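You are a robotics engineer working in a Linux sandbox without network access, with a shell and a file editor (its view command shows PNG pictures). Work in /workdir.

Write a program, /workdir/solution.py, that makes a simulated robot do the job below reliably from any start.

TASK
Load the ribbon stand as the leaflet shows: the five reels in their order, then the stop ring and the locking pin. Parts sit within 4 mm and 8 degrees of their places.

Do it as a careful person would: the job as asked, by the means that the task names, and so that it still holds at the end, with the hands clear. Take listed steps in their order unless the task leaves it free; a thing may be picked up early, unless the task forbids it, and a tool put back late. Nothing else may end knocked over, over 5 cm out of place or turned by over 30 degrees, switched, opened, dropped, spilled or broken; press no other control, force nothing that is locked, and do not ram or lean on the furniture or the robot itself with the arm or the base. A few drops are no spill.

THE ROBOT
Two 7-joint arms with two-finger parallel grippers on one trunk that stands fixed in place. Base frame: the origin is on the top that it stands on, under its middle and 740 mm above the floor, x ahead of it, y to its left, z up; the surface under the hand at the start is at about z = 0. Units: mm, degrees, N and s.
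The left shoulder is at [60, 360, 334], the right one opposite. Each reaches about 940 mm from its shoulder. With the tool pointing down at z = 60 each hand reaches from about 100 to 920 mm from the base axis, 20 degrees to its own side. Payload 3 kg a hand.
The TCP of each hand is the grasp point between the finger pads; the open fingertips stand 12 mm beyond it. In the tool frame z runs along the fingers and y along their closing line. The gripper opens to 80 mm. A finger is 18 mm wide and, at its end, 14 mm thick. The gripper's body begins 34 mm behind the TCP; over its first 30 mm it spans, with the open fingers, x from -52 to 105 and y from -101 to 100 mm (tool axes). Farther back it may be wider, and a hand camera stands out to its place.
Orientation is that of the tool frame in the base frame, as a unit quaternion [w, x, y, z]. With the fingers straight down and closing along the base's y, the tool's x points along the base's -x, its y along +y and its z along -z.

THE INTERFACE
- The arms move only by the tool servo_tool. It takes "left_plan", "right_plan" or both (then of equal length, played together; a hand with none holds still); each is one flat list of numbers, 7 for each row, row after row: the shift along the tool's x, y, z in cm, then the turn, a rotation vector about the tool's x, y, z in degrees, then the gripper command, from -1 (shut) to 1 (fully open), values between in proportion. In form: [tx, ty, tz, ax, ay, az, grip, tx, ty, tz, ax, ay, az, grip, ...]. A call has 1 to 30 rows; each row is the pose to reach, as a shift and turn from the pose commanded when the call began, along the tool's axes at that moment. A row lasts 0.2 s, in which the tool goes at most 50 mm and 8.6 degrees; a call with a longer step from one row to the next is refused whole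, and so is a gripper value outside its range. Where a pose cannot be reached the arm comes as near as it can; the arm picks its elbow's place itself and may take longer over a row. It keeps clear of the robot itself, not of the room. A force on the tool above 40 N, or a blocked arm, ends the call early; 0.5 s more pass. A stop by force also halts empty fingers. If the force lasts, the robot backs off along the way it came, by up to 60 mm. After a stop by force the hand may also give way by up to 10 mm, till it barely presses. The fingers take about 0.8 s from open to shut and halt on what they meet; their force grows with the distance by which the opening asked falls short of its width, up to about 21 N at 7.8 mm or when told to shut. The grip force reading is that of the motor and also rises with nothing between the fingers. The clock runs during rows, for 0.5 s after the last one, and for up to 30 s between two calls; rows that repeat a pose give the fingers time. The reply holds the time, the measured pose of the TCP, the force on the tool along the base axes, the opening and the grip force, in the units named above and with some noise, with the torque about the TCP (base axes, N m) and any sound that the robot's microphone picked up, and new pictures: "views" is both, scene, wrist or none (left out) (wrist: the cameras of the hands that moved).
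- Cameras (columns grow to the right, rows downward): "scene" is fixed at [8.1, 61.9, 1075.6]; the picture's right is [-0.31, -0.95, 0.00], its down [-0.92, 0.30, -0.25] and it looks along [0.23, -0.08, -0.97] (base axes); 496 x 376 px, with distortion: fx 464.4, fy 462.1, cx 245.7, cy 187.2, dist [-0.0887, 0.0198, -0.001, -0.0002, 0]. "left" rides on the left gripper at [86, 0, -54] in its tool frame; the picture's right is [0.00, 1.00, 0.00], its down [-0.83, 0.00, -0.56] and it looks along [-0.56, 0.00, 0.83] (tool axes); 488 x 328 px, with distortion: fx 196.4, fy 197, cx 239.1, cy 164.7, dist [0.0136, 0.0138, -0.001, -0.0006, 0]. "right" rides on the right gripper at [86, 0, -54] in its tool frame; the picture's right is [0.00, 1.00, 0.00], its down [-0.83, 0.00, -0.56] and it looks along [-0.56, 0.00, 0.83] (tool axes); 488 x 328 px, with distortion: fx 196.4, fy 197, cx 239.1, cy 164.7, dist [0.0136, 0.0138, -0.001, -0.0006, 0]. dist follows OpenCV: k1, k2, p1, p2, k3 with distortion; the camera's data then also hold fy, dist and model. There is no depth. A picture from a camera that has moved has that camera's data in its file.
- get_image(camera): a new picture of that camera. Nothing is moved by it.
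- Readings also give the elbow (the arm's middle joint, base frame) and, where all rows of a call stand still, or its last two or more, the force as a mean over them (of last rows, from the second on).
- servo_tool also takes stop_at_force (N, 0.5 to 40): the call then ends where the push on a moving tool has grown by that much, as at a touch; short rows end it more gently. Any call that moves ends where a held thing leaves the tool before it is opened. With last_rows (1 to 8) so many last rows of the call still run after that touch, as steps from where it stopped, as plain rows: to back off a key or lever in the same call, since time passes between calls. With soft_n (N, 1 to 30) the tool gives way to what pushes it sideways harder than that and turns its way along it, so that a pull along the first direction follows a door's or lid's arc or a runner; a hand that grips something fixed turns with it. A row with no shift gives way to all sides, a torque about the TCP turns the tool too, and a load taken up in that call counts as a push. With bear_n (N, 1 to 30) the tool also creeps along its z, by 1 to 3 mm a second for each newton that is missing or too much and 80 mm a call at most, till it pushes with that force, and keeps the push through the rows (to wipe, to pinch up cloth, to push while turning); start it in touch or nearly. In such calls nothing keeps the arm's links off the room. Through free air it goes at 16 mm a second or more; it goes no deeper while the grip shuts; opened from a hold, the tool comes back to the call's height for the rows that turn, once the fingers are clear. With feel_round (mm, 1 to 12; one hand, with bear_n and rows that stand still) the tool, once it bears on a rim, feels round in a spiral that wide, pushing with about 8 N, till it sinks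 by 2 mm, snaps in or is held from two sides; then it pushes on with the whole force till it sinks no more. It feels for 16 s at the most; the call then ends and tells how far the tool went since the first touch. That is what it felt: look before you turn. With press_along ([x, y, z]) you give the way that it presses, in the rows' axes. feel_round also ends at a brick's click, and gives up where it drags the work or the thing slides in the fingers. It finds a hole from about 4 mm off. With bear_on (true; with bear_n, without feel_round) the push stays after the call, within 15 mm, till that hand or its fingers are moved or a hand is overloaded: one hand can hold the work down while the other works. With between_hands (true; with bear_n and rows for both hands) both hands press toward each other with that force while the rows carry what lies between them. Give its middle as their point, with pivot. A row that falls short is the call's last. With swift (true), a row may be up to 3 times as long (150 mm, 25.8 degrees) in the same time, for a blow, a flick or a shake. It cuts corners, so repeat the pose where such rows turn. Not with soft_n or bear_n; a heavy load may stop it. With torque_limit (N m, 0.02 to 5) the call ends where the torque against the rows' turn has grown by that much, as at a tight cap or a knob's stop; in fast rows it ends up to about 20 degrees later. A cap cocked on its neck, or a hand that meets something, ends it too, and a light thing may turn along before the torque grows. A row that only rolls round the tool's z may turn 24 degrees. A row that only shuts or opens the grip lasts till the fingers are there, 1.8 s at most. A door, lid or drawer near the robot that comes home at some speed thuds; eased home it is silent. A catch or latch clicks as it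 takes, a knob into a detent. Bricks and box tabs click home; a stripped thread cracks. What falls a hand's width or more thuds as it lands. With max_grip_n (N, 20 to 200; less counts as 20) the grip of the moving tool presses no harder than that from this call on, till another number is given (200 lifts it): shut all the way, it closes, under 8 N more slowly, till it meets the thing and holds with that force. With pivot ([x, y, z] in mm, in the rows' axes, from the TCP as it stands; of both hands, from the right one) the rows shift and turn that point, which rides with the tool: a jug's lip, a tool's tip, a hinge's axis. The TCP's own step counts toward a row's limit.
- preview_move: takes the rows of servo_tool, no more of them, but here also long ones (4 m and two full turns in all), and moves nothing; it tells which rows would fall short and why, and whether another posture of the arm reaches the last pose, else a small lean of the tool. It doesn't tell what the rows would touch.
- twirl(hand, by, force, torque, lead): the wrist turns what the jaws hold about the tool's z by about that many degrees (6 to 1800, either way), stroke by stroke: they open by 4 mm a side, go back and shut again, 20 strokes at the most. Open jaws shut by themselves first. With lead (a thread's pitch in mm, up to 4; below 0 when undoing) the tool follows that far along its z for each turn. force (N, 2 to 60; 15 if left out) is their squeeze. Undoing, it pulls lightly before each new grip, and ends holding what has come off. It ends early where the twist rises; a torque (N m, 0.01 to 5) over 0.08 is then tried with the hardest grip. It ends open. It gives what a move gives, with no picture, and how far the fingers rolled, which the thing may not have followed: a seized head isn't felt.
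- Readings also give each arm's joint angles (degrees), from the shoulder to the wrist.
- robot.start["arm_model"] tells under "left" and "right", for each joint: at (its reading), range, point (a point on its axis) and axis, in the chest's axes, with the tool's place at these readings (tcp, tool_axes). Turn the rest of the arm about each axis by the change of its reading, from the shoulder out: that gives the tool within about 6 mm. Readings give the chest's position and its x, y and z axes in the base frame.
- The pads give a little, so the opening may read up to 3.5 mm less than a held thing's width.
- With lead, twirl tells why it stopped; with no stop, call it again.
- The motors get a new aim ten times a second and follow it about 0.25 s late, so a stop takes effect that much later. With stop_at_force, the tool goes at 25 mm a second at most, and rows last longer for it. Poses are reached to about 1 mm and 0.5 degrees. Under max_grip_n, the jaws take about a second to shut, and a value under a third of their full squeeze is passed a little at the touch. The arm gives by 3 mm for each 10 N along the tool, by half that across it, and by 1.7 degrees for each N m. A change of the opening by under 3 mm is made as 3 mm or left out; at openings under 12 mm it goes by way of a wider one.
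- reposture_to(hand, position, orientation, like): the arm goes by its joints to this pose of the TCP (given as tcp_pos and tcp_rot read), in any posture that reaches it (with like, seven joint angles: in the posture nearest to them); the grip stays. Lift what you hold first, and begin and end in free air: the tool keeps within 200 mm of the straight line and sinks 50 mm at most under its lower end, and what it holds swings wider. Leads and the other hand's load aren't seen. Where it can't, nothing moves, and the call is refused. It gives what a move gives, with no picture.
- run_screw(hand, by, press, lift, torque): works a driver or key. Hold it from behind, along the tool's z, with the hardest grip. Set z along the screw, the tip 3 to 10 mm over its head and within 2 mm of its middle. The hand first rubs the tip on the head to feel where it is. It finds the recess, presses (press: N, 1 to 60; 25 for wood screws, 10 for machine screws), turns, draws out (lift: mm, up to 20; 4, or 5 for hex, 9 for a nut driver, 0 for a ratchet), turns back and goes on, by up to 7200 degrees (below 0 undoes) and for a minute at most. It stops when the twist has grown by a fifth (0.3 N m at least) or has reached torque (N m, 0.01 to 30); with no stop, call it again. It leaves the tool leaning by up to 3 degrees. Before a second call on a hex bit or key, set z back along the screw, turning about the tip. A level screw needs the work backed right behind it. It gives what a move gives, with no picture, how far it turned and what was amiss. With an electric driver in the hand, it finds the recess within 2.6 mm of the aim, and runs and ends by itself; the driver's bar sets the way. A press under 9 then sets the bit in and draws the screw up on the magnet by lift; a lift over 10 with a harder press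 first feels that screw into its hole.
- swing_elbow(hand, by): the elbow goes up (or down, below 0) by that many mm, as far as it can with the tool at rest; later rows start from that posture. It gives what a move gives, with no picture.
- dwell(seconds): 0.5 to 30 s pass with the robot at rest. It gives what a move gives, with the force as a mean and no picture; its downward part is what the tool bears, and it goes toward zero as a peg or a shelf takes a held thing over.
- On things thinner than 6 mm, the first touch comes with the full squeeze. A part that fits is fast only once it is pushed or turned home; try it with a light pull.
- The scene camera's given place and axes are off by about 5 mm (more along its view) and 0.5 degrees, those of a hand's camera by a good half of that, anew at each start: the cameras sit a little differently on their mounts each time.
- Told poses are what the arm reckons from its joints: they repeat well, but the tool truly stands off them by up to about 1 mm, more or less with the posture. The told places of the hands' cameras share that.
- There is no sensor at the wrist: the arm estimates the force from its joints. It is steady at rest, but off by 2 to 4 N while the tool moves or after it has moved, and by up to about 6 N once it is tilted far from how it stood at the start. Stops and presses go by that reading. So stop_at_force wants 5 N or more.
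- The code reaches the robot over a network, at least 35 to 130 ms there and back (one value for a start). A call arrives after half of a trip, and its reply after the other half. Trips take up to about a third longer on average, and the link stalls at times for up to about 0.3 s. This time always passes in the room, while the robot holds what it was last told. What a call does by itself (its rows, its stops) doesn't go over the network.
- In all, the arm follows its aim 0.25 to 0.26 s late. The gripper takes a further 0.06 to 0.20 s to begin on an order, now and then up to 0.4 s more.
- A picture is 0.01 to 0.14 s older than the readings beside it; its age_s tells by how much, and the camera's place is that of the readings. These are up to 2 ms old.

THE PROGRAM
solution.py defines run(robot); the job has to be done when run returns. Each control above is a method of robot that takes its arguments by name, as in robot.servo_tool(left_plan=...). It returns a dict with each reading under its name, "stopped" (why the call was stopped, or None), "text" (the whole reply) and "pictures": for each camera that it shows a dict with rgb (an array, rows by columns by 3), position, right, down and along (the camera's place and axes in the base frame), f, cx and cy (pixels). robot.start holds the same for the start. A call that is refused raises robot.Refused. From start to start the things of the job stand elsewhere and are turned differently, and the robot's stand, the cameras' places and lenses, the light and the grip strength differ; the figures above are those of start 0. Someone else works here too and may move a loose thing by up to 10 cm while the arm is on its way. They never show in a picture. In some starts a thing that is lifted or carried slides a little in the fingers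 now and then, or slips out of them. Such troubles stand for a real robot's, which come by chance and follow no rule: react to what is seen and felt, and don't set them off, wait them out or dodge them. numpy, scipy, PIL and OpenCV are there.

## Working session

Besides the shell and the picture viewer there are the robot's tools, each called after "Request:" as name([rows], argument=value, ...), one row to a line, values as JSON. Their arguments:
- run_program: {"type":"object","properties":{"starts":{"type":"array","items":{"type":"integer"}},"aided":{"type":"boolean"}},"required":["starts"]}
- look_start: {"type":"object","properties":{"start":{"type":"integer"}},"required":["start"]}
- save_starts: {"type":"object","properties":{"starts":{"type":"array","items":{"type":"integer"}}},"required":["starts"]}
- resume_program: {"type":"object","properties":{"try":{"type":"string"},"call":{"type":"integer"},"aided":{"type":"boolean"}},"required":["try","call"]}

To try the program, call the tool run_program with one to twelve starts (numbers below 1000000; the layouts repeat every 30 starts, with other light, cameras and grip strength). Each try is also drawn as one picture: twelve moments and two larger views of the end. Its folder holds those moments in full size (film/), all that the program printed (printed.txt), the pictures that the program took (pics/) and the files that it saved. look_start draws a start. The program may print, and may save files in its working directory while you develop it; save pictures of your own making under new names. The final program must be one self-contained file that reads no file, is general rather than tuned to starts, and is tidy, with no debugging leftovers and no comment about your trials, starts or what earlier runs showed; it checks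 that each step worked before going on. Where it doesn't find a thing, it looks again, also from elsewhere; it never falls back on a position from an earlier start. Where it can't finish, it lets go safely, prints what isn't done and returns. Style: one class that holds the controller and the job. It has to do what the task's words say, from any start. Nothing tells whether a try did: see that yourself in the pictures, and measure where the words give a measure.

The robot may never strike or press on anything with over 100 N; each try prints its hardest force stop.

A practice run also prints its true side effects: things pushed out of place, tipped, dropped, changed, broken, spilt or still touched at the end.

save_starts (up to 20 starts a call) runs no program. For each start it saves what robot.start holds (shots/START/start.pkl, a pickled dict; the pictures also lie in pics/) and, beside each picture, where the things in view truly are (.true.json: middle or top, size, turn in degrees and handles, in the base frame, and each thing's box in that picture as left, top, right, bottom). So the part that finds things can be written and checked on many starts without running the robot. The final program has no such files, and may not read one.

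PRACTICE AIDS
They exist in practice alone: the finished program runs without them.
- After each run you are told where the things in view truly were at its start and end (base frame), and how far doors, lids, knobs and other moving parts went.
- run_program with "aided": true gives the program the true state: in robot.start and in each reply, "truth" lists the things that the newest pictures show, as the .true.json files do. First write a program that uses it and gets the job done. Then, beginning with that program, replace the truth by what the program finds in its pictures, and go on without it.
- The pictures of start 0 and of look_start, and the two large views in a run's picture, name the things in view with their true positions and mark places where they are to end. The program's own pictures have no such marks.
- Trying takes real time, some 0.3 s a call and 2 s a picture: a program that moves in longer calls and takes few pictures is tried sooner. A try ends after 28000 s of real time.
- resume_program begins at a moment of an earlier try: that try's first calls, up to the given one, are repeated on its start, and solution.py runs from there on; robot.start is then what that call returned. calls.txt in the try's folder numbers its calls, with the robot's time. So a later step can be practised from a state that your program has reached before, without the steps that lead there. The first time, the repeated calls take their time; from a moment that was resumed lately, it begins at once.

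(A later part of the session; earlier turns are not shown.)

```bash
cd /workdir; cat src/c_vision.py src/d_arm.py
```

```text
# ---------------------------------------------------------------- pictures

def finger_solids(opening):
    inner = opening / 2
    finger = [box((-10, inner - 0.5, -14), (10, inner + 16, 13)), box((-12, inner, -40), (12, inner + 28, -12)),
              box((-17, inner - 1, -60), (17, inner + 42, -27))]
    return finger + placed(turn("z", 180), finger)


def told_eye(picture):
    eye = shift(*picture["position"])
    eye[:3, :3] = Rotation.from_matrix(np.transpose([picture[k] for k in ("right", "down", "along")])).as_matrix()
    return eye


def ramp(value, low, high, soft):
    return np.clip(np.minimum(value - low, high - value) / soft + 0.5, 0, 1)


def likeness(image):
    """For each colour a map of how well each pixel has it, from 0 to 1."""
    hue, saturation, brightness = np.moveaxis(cv2.cvtColor(image, cv2.COLOR_RGB2HSV), -1, 0)
    saturation = saturation * brightness / (brightness + 10)
    maps = np.zeros((UNSEEN,) + hue.shape, np.float32)
    for colour, (middle, play, pale, deep, dark, light) in SHADES.items():
        off = (hue - middle + 180) % 360 - 180
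        maps[colour] = (ramp(off, -play, play, play / 2) * ramp(brightness, dark, light, 30)
                        * ramp(saturation, pale, deep, 0.03 + 0.25 * saturation))
    return maps


def make_view(picture, camera, opening):
    tool = told_eye(picture) @ inv(camera.told)
    image = cv2.GaussianBlur(picture["rgb"].astype(np.float32), (0, 0), 0.6) * camera.gains
    return Record(picture=picture, tool=tool, eye=tool @ camera.place, fingers=placed(tool, finger_solids(opening)),
                  dist=picture["dist"], focal=np.array([picture["f"], picture["fy"]]),
                  centre=np.array([picture["cx"], picture["cy"]]), image=image, maps=likeness(image))


def pixels(view, points):
    """Where points, given in the camera's frame, show in the picture."""
    x, y = np.moveaxis(points[..., :2] / np.maximum(points[..., 2:], 1), -1, 0)
    k1, k2, p1, p2 = view.dist[:4]
    square = np.minimum(x * x + y * y, 4)
    swell = 1 + square * (k1 + k2 * square)
    return view.centre + view.focal * np.stack([x * swell + 2 * p1 * x * y + p2 * (square + 2 * x * x),
                                                y * swell + 2 * p2 * x * y + p1 * (square + 2 * y * y)], -1)


def inside(view, spots, border=0):
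    return np.all((spots >= border) & (spots <= np.array(view.image.shape[1::-1]) - 1 - border), -1)


def rays_through(view, spots):
    """The rays through pixels, in the base frame, each one unit deep along the camera's axis."""
    lens = np.array([[view.focal[0], 0, view.centre[0]], [0, view.focal[1], view.centre[1]], [0, 0, 1]])
    flat = cv2.undistortPoints(spots.reshape(-1, 1, 2).astype(float), lens, np.array(view.dist)).reshape(spots.shape)
    return np.concatenate([flat, np.ones_like(flat[..., :1])], -1) @ view.eye[:3, :3].T


def depth_map(view, solids):
    """How deep in the picture the first of the solids stands at each pixel."""
    height, width = view.image.shape[:2]
    rays = rays_through(view, np.dstack(np.meshgrid(np.arange(1.5, width, 4), np.arange(1.5, height, 4))))
    return first_hit(solids, view.eye[:3, 3], rays).repeat(4, 0).repeat(4, 1)[:height, :width]


def sample(view, maps, layers, points):
    """The maps' values where points, given in the camera's frame, show; and whether they are in the picture."""
    spots = pixels(view, points)
    shown = inside(view, spots) & (points[..., 2] > 15)
    columns, rows = np.moveaxis(np.where(shown[..., None], spots + 0.5, 0).astype(int), -1, 0)
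    return [values[layers, rows, columns] if values.ndim == 3 else values[rows, columns] for values in maps], shown


def evidence(view, item):
    """For each colour a map of how each pixel speaks for (1) or against (-1) a thing's face of that colour."""
    maps = view.maps - view.maps[TABLE]
    if item.colour <= BROWN:
        maps[:BRASS] = 1.6 * view.maps[:BRASS] - 0.6
        maps[WHITE] = -(view.maps[item.colour] + view.maps[TABLE]) / 3
    return maps


def agreement(item, poses, sights, count=300):
    """For each pose: the pixels that agree with the model less those that don't, and all that it shows in."""
    spots = item.spots[:count]
    normals = item.areas[spots] / norm(item.areas[spots], axis=1, keepdims=True)
    agree, area = np.zeros((2, len(poses)))
    for view, maps, depths in sights:
        to_camera = inv(view.eye) @ poses
        points = carry(to_camera, item.centres[spots])
        (votes, depth), shown = sample(view, (maps, depths), item.colours[spots], points)
        facing = np.maximum(0, -np.sum(normals @ to_camera[:, :3, :3].swapaxes(1, 2) * points, -1))
        cover = facing / np.maximum(points[..., 2], 15) ** 3 * (shown & (points[..., 2] < depth + 2))
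        cover *= view.focal[0] ** 2 * item.surface / count
        agree += np.sum(cover * votes, 1)
        area += np.sum(cover, 1)
    return agree, area


def climb(seeds, worth, spread, rounds, chance):
    """Improve the best of the seed poses by ever smaller random steps; returns the best pose reached."""
    poses, worths = seeds, worth(seeds, 80)
    for keep, size in zip(np.geomspace(24, 1, rounds).round().astype(int), np.geomspace(1, 0.07, rounds)):
        poses = poses[np.argsort(-worths)[:keep]]
        steps = chance.normal(size=(len(poses), max(16, 200 // len(poses)), 6)) * spread * size
        steps[:, 0] = 0
        trials = poses[:, None] @ nudge(steps)
        values = worth(trials.reshape(-1, 4, 4), 120 if size > 0.3 else 300).reshape(steps.shape[:2])
        poses, worths = trials[np.arange(len(poses)), values.argmax(1)], values.max(1)
    return poses[worths.argmax()]


def seeds_in(item, sights, heights, rests, chance):
    """Poses that put a thing where pixels of its colour are, turned at random from its resting attitudes."""
    points = []
    for view, maps, depths in sights:
        rows, columns = np.nonzero((maps[item.colour] > 0.3) & (depths > 0))
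        if len(rows):
            chosen = chance.integers(len(rows), size=1600 // len(sights))
            rays = rays_through(view, np.c_[columns[chosen], rows[chosen]])
            reach = (chance.uniform(*heights, len(rays)) - view.eye[2, 3]) / np.minimum(rays[:, 2], -0.01)
            points.append(view.eye[:3, 3] + rays * reach[:, None])
    points = np.concatenate(points or [np.zeros((0, 3))])
    steps = np.c_[points, np.zeros((len(points), 2)), chance.uniform(-180, 180, len(points))]
    return nudge(steps) @ np.array(rests)[chance.integers(len(rests), size=len(points))]


def outline(item, pose, view, others):
    """The model's visible contours: their points on the model, their pixels, normals and lengths."""
    eye = view.eye[:3, 3]
    to_camera = inv(view.eye) @ pose
    front = np.sum(item.areas * (inv(to_camera)[:3, 3] - item.centres), 1)[item.sides] > 0
    colours = item.colours[item.sides]
    edges = item.edges[(front[:, 0] != front[:, 1]) | (front.all(1) & (colours[:, 0] != colours[:, 1]))]
    points = edges.mean(1)
    ends = pixels(view, carry(to_camera, edges))
    spots, run = ends.mean(1), ends[:, 1] - ends[:, 0]
    length = norm(run, axis=1)
    rays = carry(pose, points) - eye
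    shown = inside(view, spots, 5) & (carry(to_camera, points)[:, 2] > 15) & (length > 0.2)
    shown &= first_hit(placed(pose, item.solids), eye, rays, 0.4) > 1
    shown &= first_hit(view.fingers + others, eye, rays) > 1 - 1 / norm(rays, axis=1)
    return points[shown], spots[shown], run[shown, ::-1] * [-1, 1] / length[shown, None], length[shown]


def nearest_edges(view, spots, normals, reach):
    """How far along its normal the clearest edge lies from each spot, and how sharp that edge is."""
    steps = np.arange(-reach - 1.5, reach + 1.51, 0.25)
    lines = spots[:, None] + normals[:, None] * steps[:, None]
    sideways = normals[:, None, ::-1] * [1, -1]
    profile = np.mean([cv2.remap(view.image, (lines + sideways * k).astype(np.float32), None, cv2.INTER_CUBIC,
                                 borderMode=cv2.BORDER_REPLICATE) for k in (-1, 0, 1)], 0)
    slope = norm(profile[:, 4:] - profile[:, :-4], axis=2)
    middle, steps = slope[:, 2:-2], steps[4:-4]
    peaks = middle * (middle >= slope[:, 1:-3]) * (middle >= slope[:, 3:-1])
    best = (peaks * np.exp(-0.5 * (steps / reach) ** 2)).argmax(1)
    rows = np.arange(len(best))
    before, at, after = (slope[rows, best + k] for k in (0, 2, 4))
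    between = np.clip((before - after) / np.minimum(before - 2 * at + after, -1e-6), -2, 2)
    return steps[best] + between / 4, peaks[rows, best]


def fit_edges(item, pose, views, others, play, reaches):
    """Draw the model's contours onto the pictures' edges: the pose, and the share of them that lie on one."""
    state, spread, share = np.zeros(6), np.maximum(play, 0.001), 0.0
    for reach in reaches:
        found = []
        for view in views:
            points, spots, normals, length = outline(item, pose @ nudge(state), view, others)
            if len(points):
                off, sharp = nearest_edges(view, spots, normals, reach)
                weight = np.minimum(sharp / 30, 1) * (sharp > 6) * np.minimum(length / 3, 1)
                found.append((view, points, spots + normals * off[:, None], normals, weight))
        if not found:
            return pose, 0.0
        weights = np.concatenate([f[4] for f in found])
        for _ in range(3):
            poses = pose @ nudge(state + np.vstack([np.zeros(6), 1e-3 * np.eye(6)]))
            misses = np.hstack([np.sum((pixels(view, carry(inv(view.eye) @ poses, points)) - seen) * normals, -1)
                                for view, points, seen, normals, _ in found])
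            miss, slopes = misses[0], (misses[1:] - misses[0]) / 1e-3
            trust = slopes * weights / (1 + (miss / (reach / 4)) ** 2) / 0.5 ** 2
            state -= np.linalg.solve(trust @ slopes.T + np.diag(spread ** -2), trust @ miss + state / spread ** 2)
        share = np.mean((np.abs(miss) < 0.8) & (weights > 0))
    return pose @ nudge(state), share


def settled(pose):
    """The nearest pose in which a part lies or stands straight, and the play that is left to it."""
    standing = abs(pose[2, 0]) > 0.7
    pitch = -90 * np.sign(pose[2, 0]) * standing
    return shift(*pose[:3, 3]) @ turn("z", heading(pose)) @ turn("y", pitch), (2, 2, 2, 0, 0.3, 0.3 if standing else 6)


def calibrate(camera, views, opening):
    """Find how a camera sits on its mount, and its colour cast, from the fingers in its pictures."""
    views = [Record(**{**vars(view), "eye": camera.place, "fingers": []}) for view in views]
    fits = [fit_edges(finger_pads(opening), shift(*start), views, [], (9, 9, 9, 0.3, 0.3, 0.3), (6, 4, 3, 2, 1.5, 1.2))
            for start in itertools.product((0, -4, 4), repeat=3)]
    pose, share = max(fits, key=lambda fit: fit[1])
    camera.place = inv(pose) @ camera.place
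    flanks = np.array([(9, side * (opening / 2 + y), z) for side in (1, -1) for y, z in ((12, 4), (12.5, 0), (13, -3), (17, -15))])
    columns, rows = pixels(views[0], carry(inv(camera.place), flanks)).round().astype(int).T
    grey = np.median([view.image[rows, columns] for view in views], (0, 1))
    camera.gains = camera.gains * grey.mean() / grey
    return share


def ground_map(views, colour, points):
    """How well each point has a colour, in the view that shows it best."""
    found = [sample(view, [view.maps[colour]], None, carry(inv(view.eye), points)) for view in views]
    return np.max([values * shown for (values,), shown in found], 0)


def table_ends(views):
    """How far the table top reaches: to the right, to the left and ahead."""
    ahead, across = np.arange(100, 1000, 10.0), np.arange(-1000, 1001, 10.0)
    top = ground_map(views, TABLE, np.dstack(np.meshgrid(ahead, across, [0.0], indexing="ij")))
    top = cv2.medianBlur(top.astype(np.float32), 3) > 0.5
    columns, rows = across[top[:40].mean(0) > 0.5], ahead[top.mean(1) > 0.15]
    if not len(columns) or not len(rows):
        raise RuntimeError("the table top was not seen")
    return columns.min(), columns.max(), rows.max()


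def reel_order(views, pose):
    """The reels' colours from the post outward, as the leaflet's picture from above has them."""
    colours = np.array([colour for colour, _ in REELS.values()])
    upward, across = np.arange(12.0, 76), np.arange(-20.0, -175, -1)
    points = carry(pose @ SHEET, np.dstack(np.meshgrid(upward, across, [0.0], indexing="ij")))
    heights = np.array([[np.convolve(ground_map([view], colour, points).sum(0), np.ones(11) / 11, "same")
                         for colour in colours] for view in views])
    best = heights[heights.max(2).min(1).argmax()]
    if best.max(1).min() < 19:
        raise RuntimeError("the leaflet could not be read")
    return colours[np.argsort(best.argmax(1))].tolist()


# ---------------------------------------------------------------- the arms

DOWN = turn("x", 180)       # a tool that points down, with its camera on the side of +x
UPRIGHT = turn("y", -90)
MAST = [box((-110, -30, 0), (82, 30, 110))] + placed(UPRIGHT, [drum(0, 45, 54)])
MAST += placed(shift(z=100) @ turn("y", -12), [box((-30, -18, 0), (12, 18, 1000))])


def hand_balls(opening):
    """Balls (x, y, z, radius) that cover the gripper and its camera, in the tool's frame."""
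    balls = [(x, side * (opening / 2 + share * thick), z, 0)
             for z, thick in ((12, 14), (2, 14), (-8, 16), (-20, 21), (-32, 26))
             for x in (-9, 0, 9) for share in (0, 0.5, 1) for side in (-1, 1)]
    balls += [(x, y, -45, 15) for x in (-20, 0, 20) for y in np.linspace(-90, 90, 11)]
    balls += [(0, y, -72, 38) for y in np.linspace(-68, 68, 5)]
    balls += [(-42, 0, -55, 17), (-40, 0, -80, 20), (86, 0, -56, 24), (55, 0, -78, 26)]
    return np.array(balls, float)


def part_balls(part, frame):
    return np.c_[carry(frame, part.centres[part.spots[:120]]), np.zeros(120)]


def make_arm(model, chest):
    """Joint twists from the arm's model, and balls that cover its links."""
    axes = np.array(model["axis"]) @ chest[:3, :3].T
    axes /= norm(axes, axis=1, keepdims=True)
    points = carry(chest, np.array(model["point"]))
    tool = shift(*model["tcp"])
    tool[:3, :3] = Rotation.from_matrix(np.transpose(model["tool_axes"])).as_matrix()
    tool = chest @ tool
    twists = np.zeros((7, 4, 4))
    twists[:, :3, :3] = np.cross(np.eye(3), axes[:, None])
    twists[:, :3, 3] = np.cross(points, axes)
    shoulder, elbow, wrist = points[1], points[3], points[5]
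    forearm = axes[4] * np.sign(axes[4] @ (wrist - elbow))
    balls = [(0, shoulder + axes[1] * k, 68) for k in (-62, 62)]
    balls += [(1, shoulder + (points[2] - shoulder) * k, 72) for k in (0.45, 0.8)]
    balls += [(2, elbow + axes[3] * k, 70) for k in (-55, 0, 55)]
    balls += [(4, wrist - forearm * back + axes[5] * out, radius) for back, out, radius in
              ((370, 0, 72), (290, 0, 72), (220, 10, 70), (150, 55, 58), (75, 78, 56), (0, 78, 62), (0, 0, 64))]
    balls += [(5, tool[:3, 3] - tool[:3, 2] * back, 58) for back in (145, 200, 240)]
    links, centres, radii = map(np.array, zip(*balls))
    column = placed(shift(*shoulder[:2]) @ UPRIGHT, [drum(0, 70, 74), drum(70, shoulder[2] + 70, 61)])
    foot = placed(shift(*shoulder[:2]), [box((-160, -100, 0), (20, 100, 140))])
    return Record(zero=np.array(model["at"]), limits=np.array(model["range"]).T, axes=axes, points=points, tool=tool,
                  twists=twists, links=links, centres=centres, radii=radii, base=column + foot)


def link_frames(arm, joints):
    angles = np.radians(joints - arm.zero)[..., None, None]
    frames = np.eye(4) + np.sin(angles) * arm.twists + (1 - np.cos(angles)) * (arm.twists @ arm.twists)
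    for k in range(1, 7):
        frames[..., k, :, :] = frames[..., k - 1, :, :] @ frames[..., k, :, :]
    return frames


def tool_at(arm, joints):
    return link_frames(arm, joints)[..., 6, :, :] @ arm.tool


def follow(arm, joints, goal, rounds):
    """Postures led to a tool pose by the least joint motion, and whether each got there."""
    for _ in range(rounds + 1):
        frames = link_frames(arm, joints)
        tool = frames[:, 6] @ arm.tool
        step = step_between(tool, goal).reshape(-1, 2, 3) * [[1 / 300], [np.pi / 180]]
        error = (step @ tool[:, :3, :3].swapaxes(1, 2)).reshape(-1, 6)
        size = norm(error, axis=1)
        axes = (frames[..., :3, :3] @ arm.axes[..., None])[..., 0]
        points = (frames[..., :3, :3] @ arm.points[..., None])[..., 0] + frames[..., :3, 3]
        effect = np.concatenate([np.cross(axes, tool[:, None, :3, 3] - points) / 300, axes], -1)
        push = np.linalg.solve(effect.swapaxes(1, 2) @ effect + 2e-3 * np.eye(6), error[..., None])
        change = np.degrees(effect @ push)[..., 0] / np.maximum(1, size / 0.5)[:, None]
        joints = np.clip(joints + change, *arm.limits)
    return joints, size < 2e-3


def postures_along(arm, poses):
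    """Joint tracks (track, step, joint) that run through the tool poses well inside the limits."""
    side = np.sign(arm.axes[0, 2])
    aim = side * np.degrees(np.arctan2(*(poses[0][:3, 3] - arm.points[0])[1::-1]))
    seeds = np.array([(aim + swing, lean, twist, 130, 0, 50, roll) for swing, twist in
                      ((0, 0), (-35, 35), (35, -35), (35, 35), (-35, -35), (-70, 70), (70, -70))
                      for lean in (-30, 25) for roll in (-160, -45, 70)], float)
    joints, there = follow(arm, seeds, poses[0], 16)
    joints = joints[there]
    track = joints[np.unique(np.round(joints / 12), axis=0, return_index=True)[1], None]
    for start, end in zip(poses[:1] + poses, poses):
        step = step_between(start, end)
        count = int(max(norm(step[:3]) / 35, norm(step[3:]) / 8)) + 1
        for k in range(1, count + 1):
            if not len(track):
                return track
            joints, there = follow(arm, track[:, -1], start @ nudge(step * k / count), 2)
            inside = np.all((joints > arm.limits[0] + 5) & (joints < arm.limits[1] - 5), 1)
            track = np.concatenate([track, joints[:, None]], 1)[there & inside]
    return track


def arm_balls(arm, joints, extra):
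    """Centres and radii of the links' balls, followed by extra balls that ride with the tool."""
    frames = link_frames(arm, joints)
    links = frames[..., arm.links, :, :]
    centres = (links[..., :3, :3] @ arm.centres[..., None])[..., 0] + links[..., :3, 3]
    riding = carry(frames[..., 6, :, :] @ arm.tool, extra[:, :3])
    return np.concatenate([centres, riding], -2), np.r_[arm.radii, extra[:, 3]]


def strain(arm, track):
    """How awkward each joint track is: near a limit, or with the elbow swung out."""
    room = np.minimum(track - arm.limits[0], arm.limits[1] - track).min((1, 2))
    return np.maximum(0, 20 - room) / 6 + (np.abs(track[..., 2]) + np.abs(track[..., 4])).max(1) / 90
```

```bash
cd /workdir; cat src/e_job.py
```

```text
# ---------------------------------------------------------------- the controller and the job

HANDS = ("left", "right")
PARKED = np.array([0, -45, 0, 100, 0, 125, 0], float)
HOVER = 175.0               # height of the tool on its way, clear of the loaded stand
TOUCH = 6.0                 # force that ends a careful move
FORK = 22.0                 # opening with which the fingers straddle the rod
LOOSE, FURNITURE = (2, 2, 2, 0, 6, 6), (6, 6, 1, 0.2, 0.2, 3)       # how far a fit may shift and turn a thing
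HELD, SLIDING = (2, 0.3, 2, 0, 3, 1), (4, 0.7, 0.7, 0, 1.4, 1.4)
VIEWPOINTS = [{"right": ((345, -400, 0), (345, -130, 0)), "left": ((345, 380, 0), (345, 130, 0))},
              {"right": ((430, -500, 40), (400, -60, -25)), "left": ((400, 400, -40), (400, 40, 25))},
              {"right": ((260, -560, -60), (300, -220, 60)), "left": ((330, 330, 50), (300, 200, -60))}]


class Loader:
    def __init__(self, robot):
        self.robot = robot
        self.reading = robot.start
        chest = shift(*robot.start["chest position"])
        chest[:3, :3] = np.transpose(robot.start["chest axes"])
        self.arms = {hand: make_arm(robot.start["arm_model"][hand], chest) for hand in HANDS}
        self.cameras = {}
        for self.hand in HANDS:
            told = inv(self.tool()) @ told_eye(robot.start["pictures"][self.hand])
            self.cameras[self.hand] = Record(told=told, place=told, gains=np.ones(3, np.float32))
        self.chance = np.random.default_rng(0)
        self.openings = {hand: 80.0 for hand in HANDS}
        self.hand = None            # the hand that is away from its parking place
        self.load = None            # the part that it holds, with its frame in the tool
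        self.way_out = None         # a pose that it has to go back through before it may rise
        self.overview = []          # the views of the last survey of the table
        self.viewpoints = itertools.cycle(VIEWPOINTS)
        self.stale = True           # whether the table has to be surveyed before anything else
        self.setbacks = 0           # how often something went wrong with the part at hand
        self.stand, self.leaflet, self.boards = ribbon_stand(), leaflet(), [parts_board(), parts_board()]
        self.pin = locking_pin()
        self.parts = [reel(name) for name in REELS] + [stop_ring(), self.pin]
        self.fixed = [box((-2000, -2000, -200), (2000, 2000, 0))] + MAST + self.arms["left"].base + self.arms["right"].base
        self.bounds = [box((100, -900, 0), (900, 900, 300))]    # unknown ground, until it has been looked at

    # ------------------------------------------------------------ moving

    def tool(self):
        w, x, y, z = self.reading[self.hand + "_tcp_rot"]
        frame = shift(*self.reading[self.hand + "_tcp_pos"])
        frame[:3, :3] = Rotation.from_quat([x, y, z, w]).as_matrix()
        return frame

    def joints(self, hand):
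        return np.array(self.reading[hand + "_joint angles"])

    def width(self):
        return self.reading[self.hand + "_gripper_width"]

    def command(self, control, **arguments):
        """Run a control; returns why it stopped early, if it did."""
        try:
            self.reading = control(**arguments)
        except self.robot.Refused as refusal:
            raise RuntimeError(f"the robot refused a move: {refusal}") from None
        if self.load and self.width() < self.load.width - 4:
            part, self.load, self.stale = self.load.part, None, True
            part.pose = None
            raise RuntimeError(f"the {part.name} slipped out of the fingers")
        return self.reading["stopped"]

    def servo(self, steps, **options):
        grip = self.openings[self.hand] / 40 - 1
        plan = [float(value) for step in steps for value in (*step[:3] / 10, *step[3:], grip)]
        return self.command(self.robot.servo_tool, **{self.hand + "_plan": plan}, **options)

    def glide(self, goal, touch=None, stride=5.0):
        """Go straight toward the goal; returns whether something stopped the tool."""
        step = step_between(self.tool(), goal)
        if norm(step[3:]) > 25:
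            raise RuntimeError("the hand would have to turn too far this near to things")
        count = min(30, int(max(norm(step[:3]) / (stride if touch else 25), norm(step[3:]) / 6)) + 1)
        options = {"stop_at_force": touch} if touch else {}
        return bool(self.servo([step * k / count for k in range(1, count + 1)], **options))

    def move(self, goal, within=3.0, touch=None):
        """Go straight to the goal, and make up what is missing."""
        for _ in range(4):
            if self.glide(goal, touch):
                raise RuntimeError("the hand met something on its way")
            miss = np.abs(step_between(self.tool(), goal))
            if miss.max() < within:
                return
        if miss.max() > max(within, 1.0):
            raise RuntimeError("the hand fell short of its goal")

    def set_fingers(self, opening):
        self.openings[self.hand] = opening
        self.servo([np.zeros(6)] * 2)

    def withdraw(self):
        """Draw the hand back the way that it came in, and up."""
        if self.way_out is not None:
            self.move(self.way_out)
        self.way_out = None
        if self.tool()[2, 3] < HOVER - 5:
            self.move(raised(self.tool(), HOVER))

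    def solids(self, *ignored):
        things = [self.stand, self.leaflet] + self.boards + self.parts
        ignored += (self.load.part,) if self.load else ()
        return [solid for item in things if item.pose is not None and not any(item is other for other in ignored)
                for solid in placed(item.pose, item.solids)]

    def room(self, *ignored):
        return self.fixed + self.bounds + self.solids(*ignored)

    def riding(self):
        """The balls that cover the working hand and its load."""
        balls = hand_balls(self.width())
        return np.vstack([balls, part_balls(self.load.part, self.load.frame)]) if self.load else balls

    def clearance(self, hand, joints, balls, solids):
        """The least gap, at each posture, between an arm and the solids or the other arm."""
        other = HANDS[hand == "left"]
        resting = self.joints(other) if hand == self.hand else PARKED
        around, girths = arm_balls(self.arms[other], resting, hand_balls(80)[-9:])
        centres, radii = arm_balls(self.arms[hand], joints, balls)
        gaps = (norm(centres[..., None, :] - around, axis=-1) - girths).min(-1)
        gaps[..., 4:] = np.minimum(gaps[..., 4:], distance(solids, centres[..., 4:, :]))
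        return (gaps - radii).min(-1)

    def posture_for(self, hand, poses):
        """The easiest clear posture from which the tool can be led through the poses: (cost, joints)."""
        arm = self.arms[hand]
        tracks = postures_along(arm, poses)
        if len(tracks):
            gaps = self.clearance(hand, tracks, hand_balls(0)[-9:] * [1, 1, 1, 0.5], self.room()).min(1)
            now = self.joints(hand) if hand == self.hand else PARKED
            costs = strain(arm, tracks) + np.maximum(0, 15 - gaps) / 10 + np.abs(tracks[:, 0] - now).max(1) / 400
            costs += 0.5 * (hand != self.hand) + self.chance.uniform(0, self.setbacks / 2)
            if gaps.max() > 0:
                best = np.argmin(np.where(gaps > 0, costs, np.inf))
                return costs[best], tracks[best, 0]
        return np.inf, None

    def route(self, goal):
        """Postures that lead to the goal when the joints turn evenly from one to the next."""
        arm, start = self.arms[self.hand], self.joints(self.hand)
        balls, solids = self.riding(), self.room()
        margin = min(12.0, self.clearance(self.hand, np.array([start, goal]), balls, solids).min() - 1)

        def lifted(joints, height):
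            return follow(arm, joints[None], raised(tool_at(arm, joints), height), 10)[0][0]

        def clear(first, last):
            line = np.linspace(first, last, int(np.abs(last - first).max() / 4) + 2)
            return self.clearance(self.hand, line, balls, solids).min() > margin

        ways = [[]] + [[lifted(start, height), lifted(goal, height)] for height in (220, 290, 370)]
        ways += [[first, np.r_[PARKED[:6], joints[6]], last] for first, last in ways[1:] for joints in (start, goal)]
        for way in ways:
            if all(clear(first, last) for first, last in zip([start] + way, way + [goal])):
                return way + [goal]
        raise RuntimeError("there is no clear way for the arm")

    def travel(self, hand, goal):
        """Bring an arm to a posture through free air, with the other one parked."""
        if self.hand not in (hand, None):
            self.travel(self.hand, PARKED)
        self.hand = hand
        for target in self.route(goal):
            start = self.joints(hand)
            count = int(np.ceil(np.max((np.abs(target - start) - 1) / [50, 50, 50, 50, 70, 70, 330])))
            for joints in np.linspace(start, target, count + 1)[1:]:
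                tool = tool_at(self.arms[hand], joints)
                x, y, z, w = Rotation.from_matrix(tool[:3, :3]).as_quat()
                if self.command(self.robot.reposture_to, hand=hand, position=tool[:3, 3].tolist(),
                                orientation=[w, x, y, z], like=joints.tolist()):
                    raise RuntimeError("the arm met something on its way")

    # ------------------------------------------------------------ choosing grips

    def seat(self, part):
        """A part's place on the stand, with x along the way that it goes in."""
        if part is self.pin:
            return self.stand.pose @ shift(CROSS_HOLE, 0, ROD_HEIGHT + ROD_RADIUS + PIN_SHOULDER) @ turn("y", 90)
        before = sum(other.width for other in itertools.takewhile(lambda other: other is not part, self.parts))
        return self.stand.pose @ shift(POST_FACE + before + part.width / 2, 0, ROD_HEIGHT) @ turn("z", 180)

    def depth(self, part):
        """How far a part travels from its first touch of the rod to its place."""
        if part is self.pin:
            return PIN_TIP - PIN_SHOULDER
        return ROD_TIP - (inv(self.stand.pose) @ self.seat(part))[0, 3] + part.width / 2

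    def shortfall(self, part, pose):
        """How far a part at this pose still has to go to its place."""
        return -(inv(self.seat(part)) @ pose)[0, 3]

    @staticmethod
    def swept(poses, balls, solids):
        """The least gap between the solids and balls that ride through the poses."""
        frames = [poses[0][None]]
        for start, end in zip(poses, poses[1:]):
            step = step_between(start, end)
            frames.append(start @ nudge(np.linspace(step, 0 * step, int(norm(step[:3]) / 15) + 1, endpoint=False)))
        return (distance(solids, carry(np.concatenate(frames), balls[:, :3])) - balls[:, 3]).min()

    @staticmethod
    def approach(tool):
        near = tool @ shift(z=-55)
        return [raised(near, max(HOVER, near[2, 3] + 30)), near, tool]

    def grips(self, part):
        """Ways to hold a part so that it can go onto the stand, the most upright first."""
        pin = part is self.pin
        pitches = (90, 75, 60, 50, 45, 40, 35, 30) if pin else (0, 12, 25, 35, 45)
        ways = (0,) if pin else (0, 180)
        grips = []
        for face, side, pitch, roll in itertools.product(ways, ways, pitches, range(0, 360, 12)):
            frame = levelled(part.pose @ turn("z", face)) @ turn("x", roll)
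            grip = turn("y", -pitch) @ DOWN @ turn("z", side)
            lean = np.degrees(np.arccos(np.clip(-(frame @ grip)[2, 2], -1, 1)))
            aslant = np.degrees(np.arcsin(min(1, abs(frame[2, 1]))))
            if lean < 53:
                cost = (lean / 30) ** 2 + (abs(90 * pin - pitch) / 30) ** 2 + aslant / 12 + side / 120
                grips.append(Record(cost=cost, key=(pitch, side), frame=frame, tool=frame @ grip, span=2 * part.radius))
        return sorted(grips, key=lambda grip: grip.cost)

    def make_room(self, part, tool, span):
        """The opening, and the tool raised a little if need be, with which the fingers fit round a part."""
        solids = self.room(part)
        rises = np.arange(0, 11.1 if part is not self.pin else 8.1, 0.5)
        for slack in (16, 10, 6):
            balls = hand_balls(span + slack)
            points = carry(tool, balls[:, :3]) + rises[:, None, None] * [0, 0, 1]
            fits = np.flatnonzero((distance(solids, points) - balls[:, 3]).min(1) > 1.0)
            if len(fits):
                higher = shift(z=rises[fits[0]]) @ tool
                if self.swept(self.approach(higher), balls, solids) > 1.0:
                    return span + slack, higher
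        return None, None

    def plan_pick(self, part, grips, sequel):
        """The best hand and grip; sequel(hand, grip, held) is the cost of what is then done with the part."""
        best = Record(cost=np.inf)
        for grip in grips:
            if grip.cost + 1 > best.cost:
                break
            opening, tool = self.make_room(part, grip.tool, grip.span)
            for hand in HANDS if opening else ():
                cost = grip.cost + (grip.span + 16 - opening) / 8 + sequel(hand, grip, inv(tool) @ grip.frame)
                if cost < best.cost:
                    extra, joints = self.posture_for(hand, self.approach(tool) + [raised(tool, HOVER)])
                    if cost + extra < best.cost:
                        best = Record(cost=cost + extra, hand=hand, joints=joints, grip=grip, opening=opening)
        return best

    def tool_for(self, part, grip, short):
        """The tool's pose when a part, with the tool at grip in its frame, is that far short of its place."""
        return self.seat(part) @ shift(-short) @ grip

    def plan_way_in(self, hands, part, grips, opening, start, end):
        """The best hand and grip, given as (cost, tool in the part's frame), to lead a part along its way in."""
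        best = Record(cost=np.inf)
        solids, balls = self.room(part), hand_balls(opening)
        for cost, grip in sorted(grips, key=lambda pair: pair[0]):
            if cost + 0.5 > best.cost:
                break
            first, last = self.tool_for(part, grip, start), self.tool_for(part, grip, end)
            poses = [raised(first, max(HOVER, first[2, 3] + 40)), first, last, raised(last, HOVER)]
            for hand in hands if self.swept(poses, balls, solids) > 0.5 else ():
                extra, joints = self.posture_for(hand, poses)
                if cost + extra < best.cost:
                    best = Record(cost=cost + extra, hand=hand, joints=joints, grip=grip, end=end)
        return best

    def plan_mount(self, hand, part, held):
        """The best way to put the held pin into its hole, or to hang another part on the rod's end."""
        if abs(held[1, 0]) > 0.3:
            return Record(cost=np.inf)
        if part is self.pin:
            rolls, end = [(abs(np.sin(np.radians(roll))), roll) for roll in range(0, 360, 15)], 0
        else:
            rolls, end = [(abs(roll) / 15, roll) for roll in range(-45, 46, 15)], self.depth(part) - part.width - 8
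        grips = [(cost, turn("x", roll) @ inv(held)) for cost, roll in rolls]
        return self.plan_way_in([hand], part, grips, 2 * part.radius + 10, self.depth(part) + 15, end)

    def plan_push(self, part):
        """The best way to bring the fingertips against the back of a part that is on the rod."""
        if part is self.pin:
            tips = [(0, turn("x", roll) @ turn("y", -90) @ DOWN @ shift(z=-12)) for roll in range(0, 360, 45)]
        else:
            tips = [(abs(roll) / 15 + abs(pitch - 12) / 20,
                     turn("x", roll) @ turn("y", -pitch) @ DOWN @ shift(-9, 0, -10) @ turn("z", side))
                    for roll in (0, 15, -15, 30, -30) for pitch in (12, 0, 25, 40) for side in (0, 180)]
        grips = [(cost, shift(-part.width / 2) @ tool) for cost, tool in tips]
        return self.plan_way_in(HANDS, part, grips, FORK * (part is not self.pin), self.shortfall(part, part.pose) + 8, 0)

    def plan_fetch(self, part):
        costs = {}

        def sequel(hand, grip, held):
            if (hand, grip.key) not in costs:
                costs[hand, grip.key] = self.plan_mount(hand, part, held).cost
            return costs[hand, grip.key]

        return self.plan_pick(part, self.grips(part), sequel)

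    def rough_grips(self, part):
        """Ways to take a part from above, good enough to move it to a better spot."""
        lying = abs(part.pose[2, 0]) < 0.7
        frame = levelled(part.pose @ turn("z", 180 * (part is not self.pin and part.pose[2, 0] > 0)))
        points = carry(part.pose, part.centres)
        yaws = np.arange(0, 360, 90 if lying and part is not self.pin else 22.5)
        grips = []
        for yaw, pitch, aside in itertools.product(yaws, (0, 20, -20), (0, 4, -4)):
            tool = shift(*frame[:3, 3]) @ turn("z", heading(frame) + yaw) @ shift(aside) @ turn("y", pitch) @ DOWN
            x, y, _ = carry(inv(tool), points).T
            between = y[np.abs(x) < 10]
            cost = abs(pitch) / 15 + abs(aside) / 4 + lying * (4 * abs(np.sin(np.radians(2 * yaw))) + abs(np.sin(np.radians(yaw))))
            grips.append(Record(cost=cost, key=(yaw, pitch), frame=frame, span=np.ptp(between),
                                tool=tool @ shift(y=(between.min() + between.max()) / 2)))
        return sorted(grips, key=lambda grip: grip.cost)

    def free_spots(self, part, *attitudes):
        """Resting poses on the open table in these attitudes, the roomiest and most central first."""
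        ground = np.array([(x, y, 8.0) for x in range(150, 560, 20) for y in range(-440, 441, 20)])
        room = distance(self.room(part)[1:], ground)
        worth = np.minimum(room, part.radius + 50) - norm(ground[:, :2] - [350, 0], axis=1) / 12
        spots = []
        for k in np.argsort(-worth):
            if room[k] > part.radius + 25 and all(norm(ground[k] - other) > 70 for other in spots):
                spots.append(ground[k])
        rests = [shift(z=-carry(attitude, part.centres)[:, 2].min()) @ attitude for attitude in attitudes]
        return [shift(*spot[:2]) @ turn("z", yaw) @ rest for rest in rests for spot in spots[:8] for yaw in range(0, 360, 45)]

    def plan_set_down(self, hand, part, held, spots):
        """The best of the spots, given as (cost, pose), for a hand to put a held part down on."""
        best = Record(cost=np.inf)
        for cost, spot in spots:
            tool = spot @ inv(held)
            cost += (np.degrees(np.arccos(np.clip(-tool[2, 2], -1, 1))) / 30) ** 2
            if cost + 0.5 < best.cost and tool[2, 2] < -0.6:
                tool = self.make_room(part, tool, np.ptp(carry(held, part.centres)[:, 1]))[1]
                if tool is not None:
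                    extra, joints = self.posture_for(hand, [raised(tool, HOVER), tool])
                    if cost + extra < best.cost:
                        best = Record(cost=cost + extra, joints=joints, tool=tool)
        return best

    def good_spots(self, part):
        """Free spots, as (cost, pose), from which the part could be taken to the stand."""
        now, found = part.pose, []
        for part.pose in self.free_spots(part, *[np.eye(4), turn("y", 90)][:1 if part is self.pin else 2]):
            cost = self.plan_fetch(part).cost
            if cost < np.inf:
                found.append((cost, part.pose))
                if len(found) == 8:
                    break
        part.pose = now
        return sorted(found, key=lambda spot: spot[0])

    def plan_shift(self, part, spots):
        costs = {}

        def sequel(hand, grip, held):
            if (hand, grip.key) not in costs:
                costs[hand, grip.key] = self.plan_set_down(hand, part, held, spots).cost - spots[0][0]
            return costs[hand, grip.key]

        return self.plan_pick(part, self.rough_grips(part) + self.grips(part), sequel)
```

```bash
cd /workdir; cat src/f_job.py src/g_job.py
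```

```text
    # ------------------------------------------------------------ looking

    def look(self):
        """A view from the working hand; what it holds is found anew in it."""
        picture = self.robot.get_image(camera=self.hand)["pictures"][self.hand]
        view = make_view(picture, self.cameras[self.hand], self.width())
        if self.load:
            part = self.load.part
            pose = self.locate(part, [view], HELD, [view.tool @ self.load.frame])
            if pose is None:
                raise RuntimeError(f"the {part.name} is not seen well in the fingers")
            self.load.frame = inv(view.tool) @ pose
            view.fingers += placed(pose, part.solids)
        return view

    def riders(self, item):
        return [part for part in self.parts if part.on_rod and item is self.stand]

    def put(self, item, pose):
        """Note where a thing is; the stand takes the parts on its rod along."""
        for part in self.riders(item):
            part.pose = pose @ inv(item.pose) @ part.pose
        item.pose = pose

    def sight(self, item, view, anywhere=False):
        """A view, its evidence for a thing, and how deep it sees; a wide search blanks out the known things."""
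        known = self.room(item, *self.riders(item))
        depths = depth_map(view, view.fingers + known)
        if anywhere:
            ground = placed(shift(z=0 if item.colour == PLY else 22), self.fixed[:1])
            depths[depth_map(view, known) < depth_map(view, ground) - 0.1] = 0
        return view, evidence(view, item), depths

    def locate(self, item, views, play, seeds=None):
        """Fit a thing to the views, from seed poses or from anywhere; None if they don't bear the fit out."""
        anywhere = seeds is None
        sights = [self.sight(item, view, anywhere) for view in views]

        def worth(poses, count):
            agree, area = agreement(item, poses, sights, count)
            if anywhere and play is LOOSE:
                lowest = carry(poses, item.centres[item.spots[:120]])[..., 2].min(1)
                agree -= area * np.maximum(0, np.abs(lowest - 8) - 9) / 10
            return agree

        if anywhere:
            heights, rests = ((5, 50), [np.eye(4)] * 3 + [turn("y", 90)]) if play is LOOSE else ((0, 0), [np.eye(4)])
            seeds = seeds_in(item, sights, heights, rests, self.chance)
        if len(seeds) < 1 + anywhere:
            return None
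        spread = np.where(np.array(play) > 1.5, play, 0)
        if anywhere:
            starts = [climb(some, worth, 3 * spread, 10, self.chance) for some in (seeds[::2], seeds[1::2])]
        else:
            starts = [seeds[0], climb(np.array(seeds), worth, spread, 7, self.chance)]
        trials = [settled(start) for start in starts if play is LOOSE] + [(start, play) for start in starts]
        riders = self.riders(item)
        others = self.fixed + self.solids(item, *riders)
        riding = [solid for part in riders for solid in placed(inv(item.pose) @ part.pose, part.solids)]
        reaches = (8, 5, 3, 2, 1.5, 1.2) if anywhere and play is FURNITURE else (4, 3, 2, 1.5, 1.2)
        fits = [fit_edges(item, start, views, others + placed(start, riding), leeway, reaches) for start, leeway in trials]
        pose, share = fits[np.argmax(np.array([share for _, share in fits]) - np.linspace(0, 0.1, len(fits)))]
        (agree,), (area,) = agreement(item, pose[None], sights if anywhere else sights[-1:])
        self.last = (share, agree / max(area, 1), area, [round(f[1], 2) for f in fits])
        return pose if share > 0.42 and agree > 0.12 * area + 30 else None

    def along_rod(self, part):
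        """Poses of a part all along its way in."""
        return [self.seat(part) @ shift(-short) for short in np.arange(0, self.depth(part) - part.width / 2, 2.0)]

    def track(self, item, views):
        """Fit a thing anew; if it is not about where it was thought to be, the plan for it is void."""
        before = item.pose
        if item is self.stand:
            steps = self.chance.uniform(-1, 1, (300, 6)) * [110, 110, 0, 0, 0, 25] * np.linspace(0, 1, 300)[:, None] ** 0.5
            play, seeds = FURNITURE, grounded(before) @ nudge(steps)
        else:
            play, seeds = (SLIDING, self.along_rod(item)) if item.on_rod else (LOOSE, [levelled(before)])
        pose = self.locate(item, views, play, seeds)
        if pose is None and play is LOOSE:
            pose = self.locate(item, views[-1:], play)
        if pose is None:
            self.stale = True
            raise RuntimeError(f"the {item.name} is not seen where it was")
        self.put(item, pose)
        change = step_between(before, aimed(shift(*(pose - before)[:3, 3]) @ before, pose[:3, 0]))
        if norm(change[:3]) > 15 or norm(change[3:]) > 12:
            raise RuntimeError(f"the {item.name} has moved")

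    def mind_neighbours(self, part, view):
        """Before the hand goes down to a part, make sure of the bigger things round it."""
        for item in self.boards + [self.leaflet]:
            if 0 < distance(placed(shift(z=part.pose[2, 3] - 8) @ item.pose, item.solids), part.pose[:3, 3]) < 60:
                pose = self.locate(item, self.overview + [view], FURNITURE, [item.pose])
                item.pose = item.pose if pose is None else grounded(pose)
        shown = agreement(self.stand, self.stand.pose[None], [self.sight(self.stand, view)])[1][0]
        if shown > 5000 and self.setbacks < 2:
            pose = self.locate(self.stand, [view], FURNITURE, [self.stand.pose])
            if pose is None or norm((pose - self.stand.pose)[:3, 3]) > 20:
                self.stale = True
                raise RuntimeError("the stand is not seen where it was")

    def overlook(self, hand, viewpoints):
        """Views of the table from high above."""
        views = []
        for x, y, yaw in viewpoints:
            _, joints = self.posture_for(hand, [shift(x, y, 380) @ turn("z", 180 + yaw) @ turn("y", -28) @ DOWN])
            if joints is not None:
                self.travel(hand, joints)
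                if not self.load and self.width() < 75:
                    self.set_fingers(80.0)
                views.append(self.look())
        camera = self.cameras[hand]
        if views and camera.place is camera.told:
            calibrate(camera, views, self.width())
            views = [make_view(view.picture, camera, self.width()) for view in views]
        return views

    def survey(self):
        """Look over the table, each time from other places, and find everything anew."""
        viewpoints = next(self.viewpoints)
        hands = [self.hand] if self.load else sorted(HANDS, key=lambda hand: hand != self.hand)
        views = [view for hand in hands for view in self.overlook(hand, viewpoints[hand])]
        if not views:
            raise RuntimeError("the table could not be looked over")
        self.take_stock(views)

    def take_stock(self, views):
        if not self.overview:
            right, left, ahead = table_ends(views)
            self.bounds = [box((ahead, -2000, 0), (2000, 2000, 2000)), box((-2000, left, 0), (2000, 2000, 2000)),
                           box((-2000, -2000, 0), (2000, right, 2000))]
        for item in [self.leaflet] + self.boards + [self.stand]:
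            pose = self.locate(item, views, FURNITURE)
            if pose is not None:
                self.put(item, grounded(pose))
            elif item.pose is None or item is self.stand:
                raise RuntimeError(f"the {item.name} was not found")
        if not self.overview:
            order = reel_order(views, self.leaflet.pose)
            self.parts[:len(order)] = sorted(self.parts[:len(order)], key=lambda part: order.index(part.colour))
        self.overview = views
        waiting = [part for part in self.parts if not part.home and not (self.load and self.load.part is part)]
        for part in waiting:
            part.pose = self.locate(part, views, LOOSE)
            part.on_rod = False
            if part.pose is None and part is waiting[0]:
                part.pose = self.locate(part, views, SLIDING, self.along_rod(part))
                part.on_rod = part.pose is not None
        self.stale = False

    # ------------------------------------------------------------ handling

    def pick(self, part, plan):
        """Take a part by sight and lift it."""
        planned, views = part.pose, []
        self.travel(plan.hand, plan.joints)
        self.set_fingers(plan.opening)
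        for stage in (1, 2, 2):
            views.append(self.look())
            self.track(part, views)
            if stage == 1:
                self.mind_neighbours(part, views[0])
            pose = aimed(shift(*(part.pose - planned)[:3, 3]) @ planned, part.pose[:3, 0])
            change = pose @ inv(planned)
            opening, tool = self.make_room(part, change @ plan.grip.tool, plan.grip.span)
            if tool is None:
                raise RuntimeError(f"there is no room for the fingers round the {part.name}")
            if opening < self.openings[self.hand]:
                self.set_fingers(opening)
            self.move(self.approach(tool)[stage], within=3 if stage == 1 else 0.7, touch=TOUCH + 2)
            self.way_out = self.approach(tool)[1]
        opening = self.openings[self.hand]
        self.set_fingers(0.0)
        if abs(self.width() - plan.grip.span + 1) > 4:
            self.set_fingers(opening)
            raise RuntimeError(f"the fingers did not close on the {part.name}")
        frame = inv(self.tool()) @ change @ plan.grip.frame
        if abs(frame[1, 0]) < 0.3:
            frame = aimed(shift(y=-frame[1, 3]) @ frame, frame[:3, 0] * [1, 0, 1])
        self.load, self.way_out = Record(part=part, frame=frame, width=self.width(), setbacks=self.setbacks), None
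        self.move(shift(z=25) @ self.tool(), touch=15)
        self.withdraw()

    def release(self):
        """Let go of the load where it is and draw the hand up."""
        part, width = self.load.part, self.load.width
        part.pose, self.load, self.way_out = self.tool() @ self.load.frame, None, None
        self.set_fingers(min(80.0, width + 10))
        self.withdraw()

    def set_down(self, spots):
        """Put the load on one of the spots, or else on any free one."""
        part, held = self.load.part, self.load.frame
        plan = self.plan_set_down(self.hand, part, held, spots)
        if plan.cost == np.inf:
            attitude = self.tool() @ held
            attitude[:3, 3] = 0
            plan = self.plan_set_down(self.hand, part, held, [(0, spot) for spot in self.free_spots(part, attitude)])
        if plan.cost == np.inf:
            raise RuntimeError(f"there is no spot for the {part.name}")
        self.travel(self.hand, plan.joints)
        self.move(shift(z=6) @ plan.tool, touch=TOUCH + 2)
        self.glide(shift(z=-12) @ plan.tool, TOUCH, stride=1.5)
        self.release()

    def line_up(self, part, plan, gaps):
        """Bring the load by sight ever nearer to the start of its way in; returns the grip that it has."""
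        self.travel(self.hand, plan.joints)
        planned, views = self.load.frame, []
        for gap in gaps:
            views.append(self.look())
            self.track(self.stand, views)
            slide = step_between(planned, self.load.frame)
            if norm(slide[:3]) > 5 or norm(slide[3:]) > 8:
                raise RuntimeError(f"the {part.name} has slid in the fingers")
            grip = plan.grip @ planned @ inv(self.load.frame)
            self.move(self.tool_for(part, grip, self.depth(part) + gap), 1.0 if gap > 10 else 0.3, TOUCH + 2)
            self.way_out = self.tool_for(part, grip, self.depth(part) + gaps[0])
        return grip

    def hang(self, part, plan):
        """Slip the load onto the rod's end, and let go once the rod is felt to bear it."""
        grip = self.line_up(part, plan, (15, 4))
        self.glide(self.tool_for(part, grip, plan.end), TOUCH + 4, stride=3)
        if self.shortfall(part, self.tool() @ self.load.frame) > self.depth(part) - part.width / 2 - 8:
            raise RuntimeError(f"the {part.name} did not go onto the rod")
        if not self.glide(shift(z=-9) @ self.tool(), TOUCH, stride=1):
            raise RuntimeError(f"the rod does not bear the {part.name}")
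        part.on_rod = True
        self.release()

    def insert_pin(self, plan):
        """Set the pin into its hole; a miss is made up along the camera's line of sight, where it sees worst."""
        pin, depth = self.pin, self.depth(self.pin)
        grip = self.line_up(pin, plan, (15, 6, 3))
        sightline = (self.tool() @ self.cameras[self.hand].place - self.seat(pin))[:2, 3]
        for off in (0, 1.5, -1.5, 3, -3):
            aside = shift(*sightline * off / norm(sightline))
            self.move(aside @ self.tool_for(pin, grip, depth + 2), 0.25, TOUCH)
            met = self.glide(aside @ self.tool_for(pin, grip, -4), TOUCH, stride=1)
            if met and self.shortfall(pin, self.tool() @ self.load.frame) < depth / 2:
                pin.on_rod = True
                return self.release()
            self.move(aside @ self.tool_for(pin, grip, depth + 4))
        raise RuntimeError("the pin did not go into its hole")

    def push_home(self, part):
        """See whether a part on the rod is in its place; if it is not, push it there with the fingertips."""
        plan = self.plan_push(part)
        if plan.cost == np.inf:
            raise RuntimeError(f"the {part.name} cannot be reached on the rod")
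        self.travel(plan.hand, plan.joints)
        self.set_fingers(FORK)
        views = [self.look()]
        self.track(self.stand, views)
        self.track(part, views)
        short = self.shortfall(part, part.pose)
        if short < 2:
            part.home = True
            return
        if part is self.pin:
            self.set_fingers(0.0)
        self.move(self.tool_for(part, plan.grip, short + 8), 1.0, TOUCH + 2)
        if not self.glide(self.tool_for(part, plan.grip, 4), TOUCH + 2):
            self.glide(self.tool_for(part, plan.grip, -3), TOUCH, stride=1)
        part.pose = self.tool() @ inv(plan.grip)
        self.way_out = self.tool_for(part, plan.grip, self.shortfall(part, part.pose) + 8)
        self.withdraw()

    def fetch(self, part):
        """Take a part so that it can go onto the stand; one that lies awkwardly is first moved to a better spot."""
        plan = self.plan_fetch(part)
        spots = self.good_spots(part) if plan.cost > 10 + self.setbacks / 2 else []
        detour = self.plan_shift(part, spots) if spots else Record(cost=np.inf)
        if detour.cost < np.inf:
            self.pick(part, detour)
            self.set_down(spots)
        elif plan.cost < np.inf:
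            self.pick(part, plan)
        else:
            self.stale = True
            raise RuntimeError(f"no grip can bring the {part.name} to the stand")

    def mount(self, part):
        """Put the load on the stand; if that can't be done as it is held, put it down to be taken anew."""
        plan = self.plan_mount(self.hand, part, self.load.frame)
        if plan.cost == np.inf or self.setbacks > self.load.setbacks + 3:
            self.set_down(self.good_spots(part))
        elif part is self.pin:
            self.insert_pin(plan)
        else:
            self.hang(part, plan)

    # ------------------------------------------------------------ the job

    def advance(self):
        """Take the next step with the first part that is not in its place."""
        part = next(part for part in self.parts if not part.home)
        self.withdraw()
        if self.stale:
            self.survey()
        elif self.load:
            self.mount(part)
        elif part.pose is None:
            self.stale = True
            raise RuntimeError(f"the {part.name} was not found")
        elif part.on_rod:
            self.push_home(part)
        else:
            self.fetch(part)
        if part.home:
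            self.setbacks = 0

    def work(self):
        for self.hand in HANDS:
            self.move(raised(self.tool(), 400))
        for self.hand in HANDS:
            self.travel(self.hand, PARKED)
        for _ in range(120):
            if all(part.home for part in self.parts):
                return
            try:
                self.advance()
            except RuntimeError as trouble:
                self.setbacks += 1
                print(f"Setback: {trouble}.")
                if self.setbacks > 12:
                    return

    def clear_away(self):
        """Put down whatever is still held, and take the hand away."""
        self.withdraw()
        if self.load:
            self.set_down([])
        self.travel(self.hand, PARKED)

    def run(self):
        for stage in (self.work, self.clear_away):
            try:
                stage()
            except RuntimeError as trouble:
                print(f"Stopped: {trouble}.")
        missing = [part.name for part in self.parts if not part.home]
        print("Not in place: " + ", ".join(missing) + "." if missing else "The stand is loaded.")


def run(robot):
    Loader(robot).run()
```

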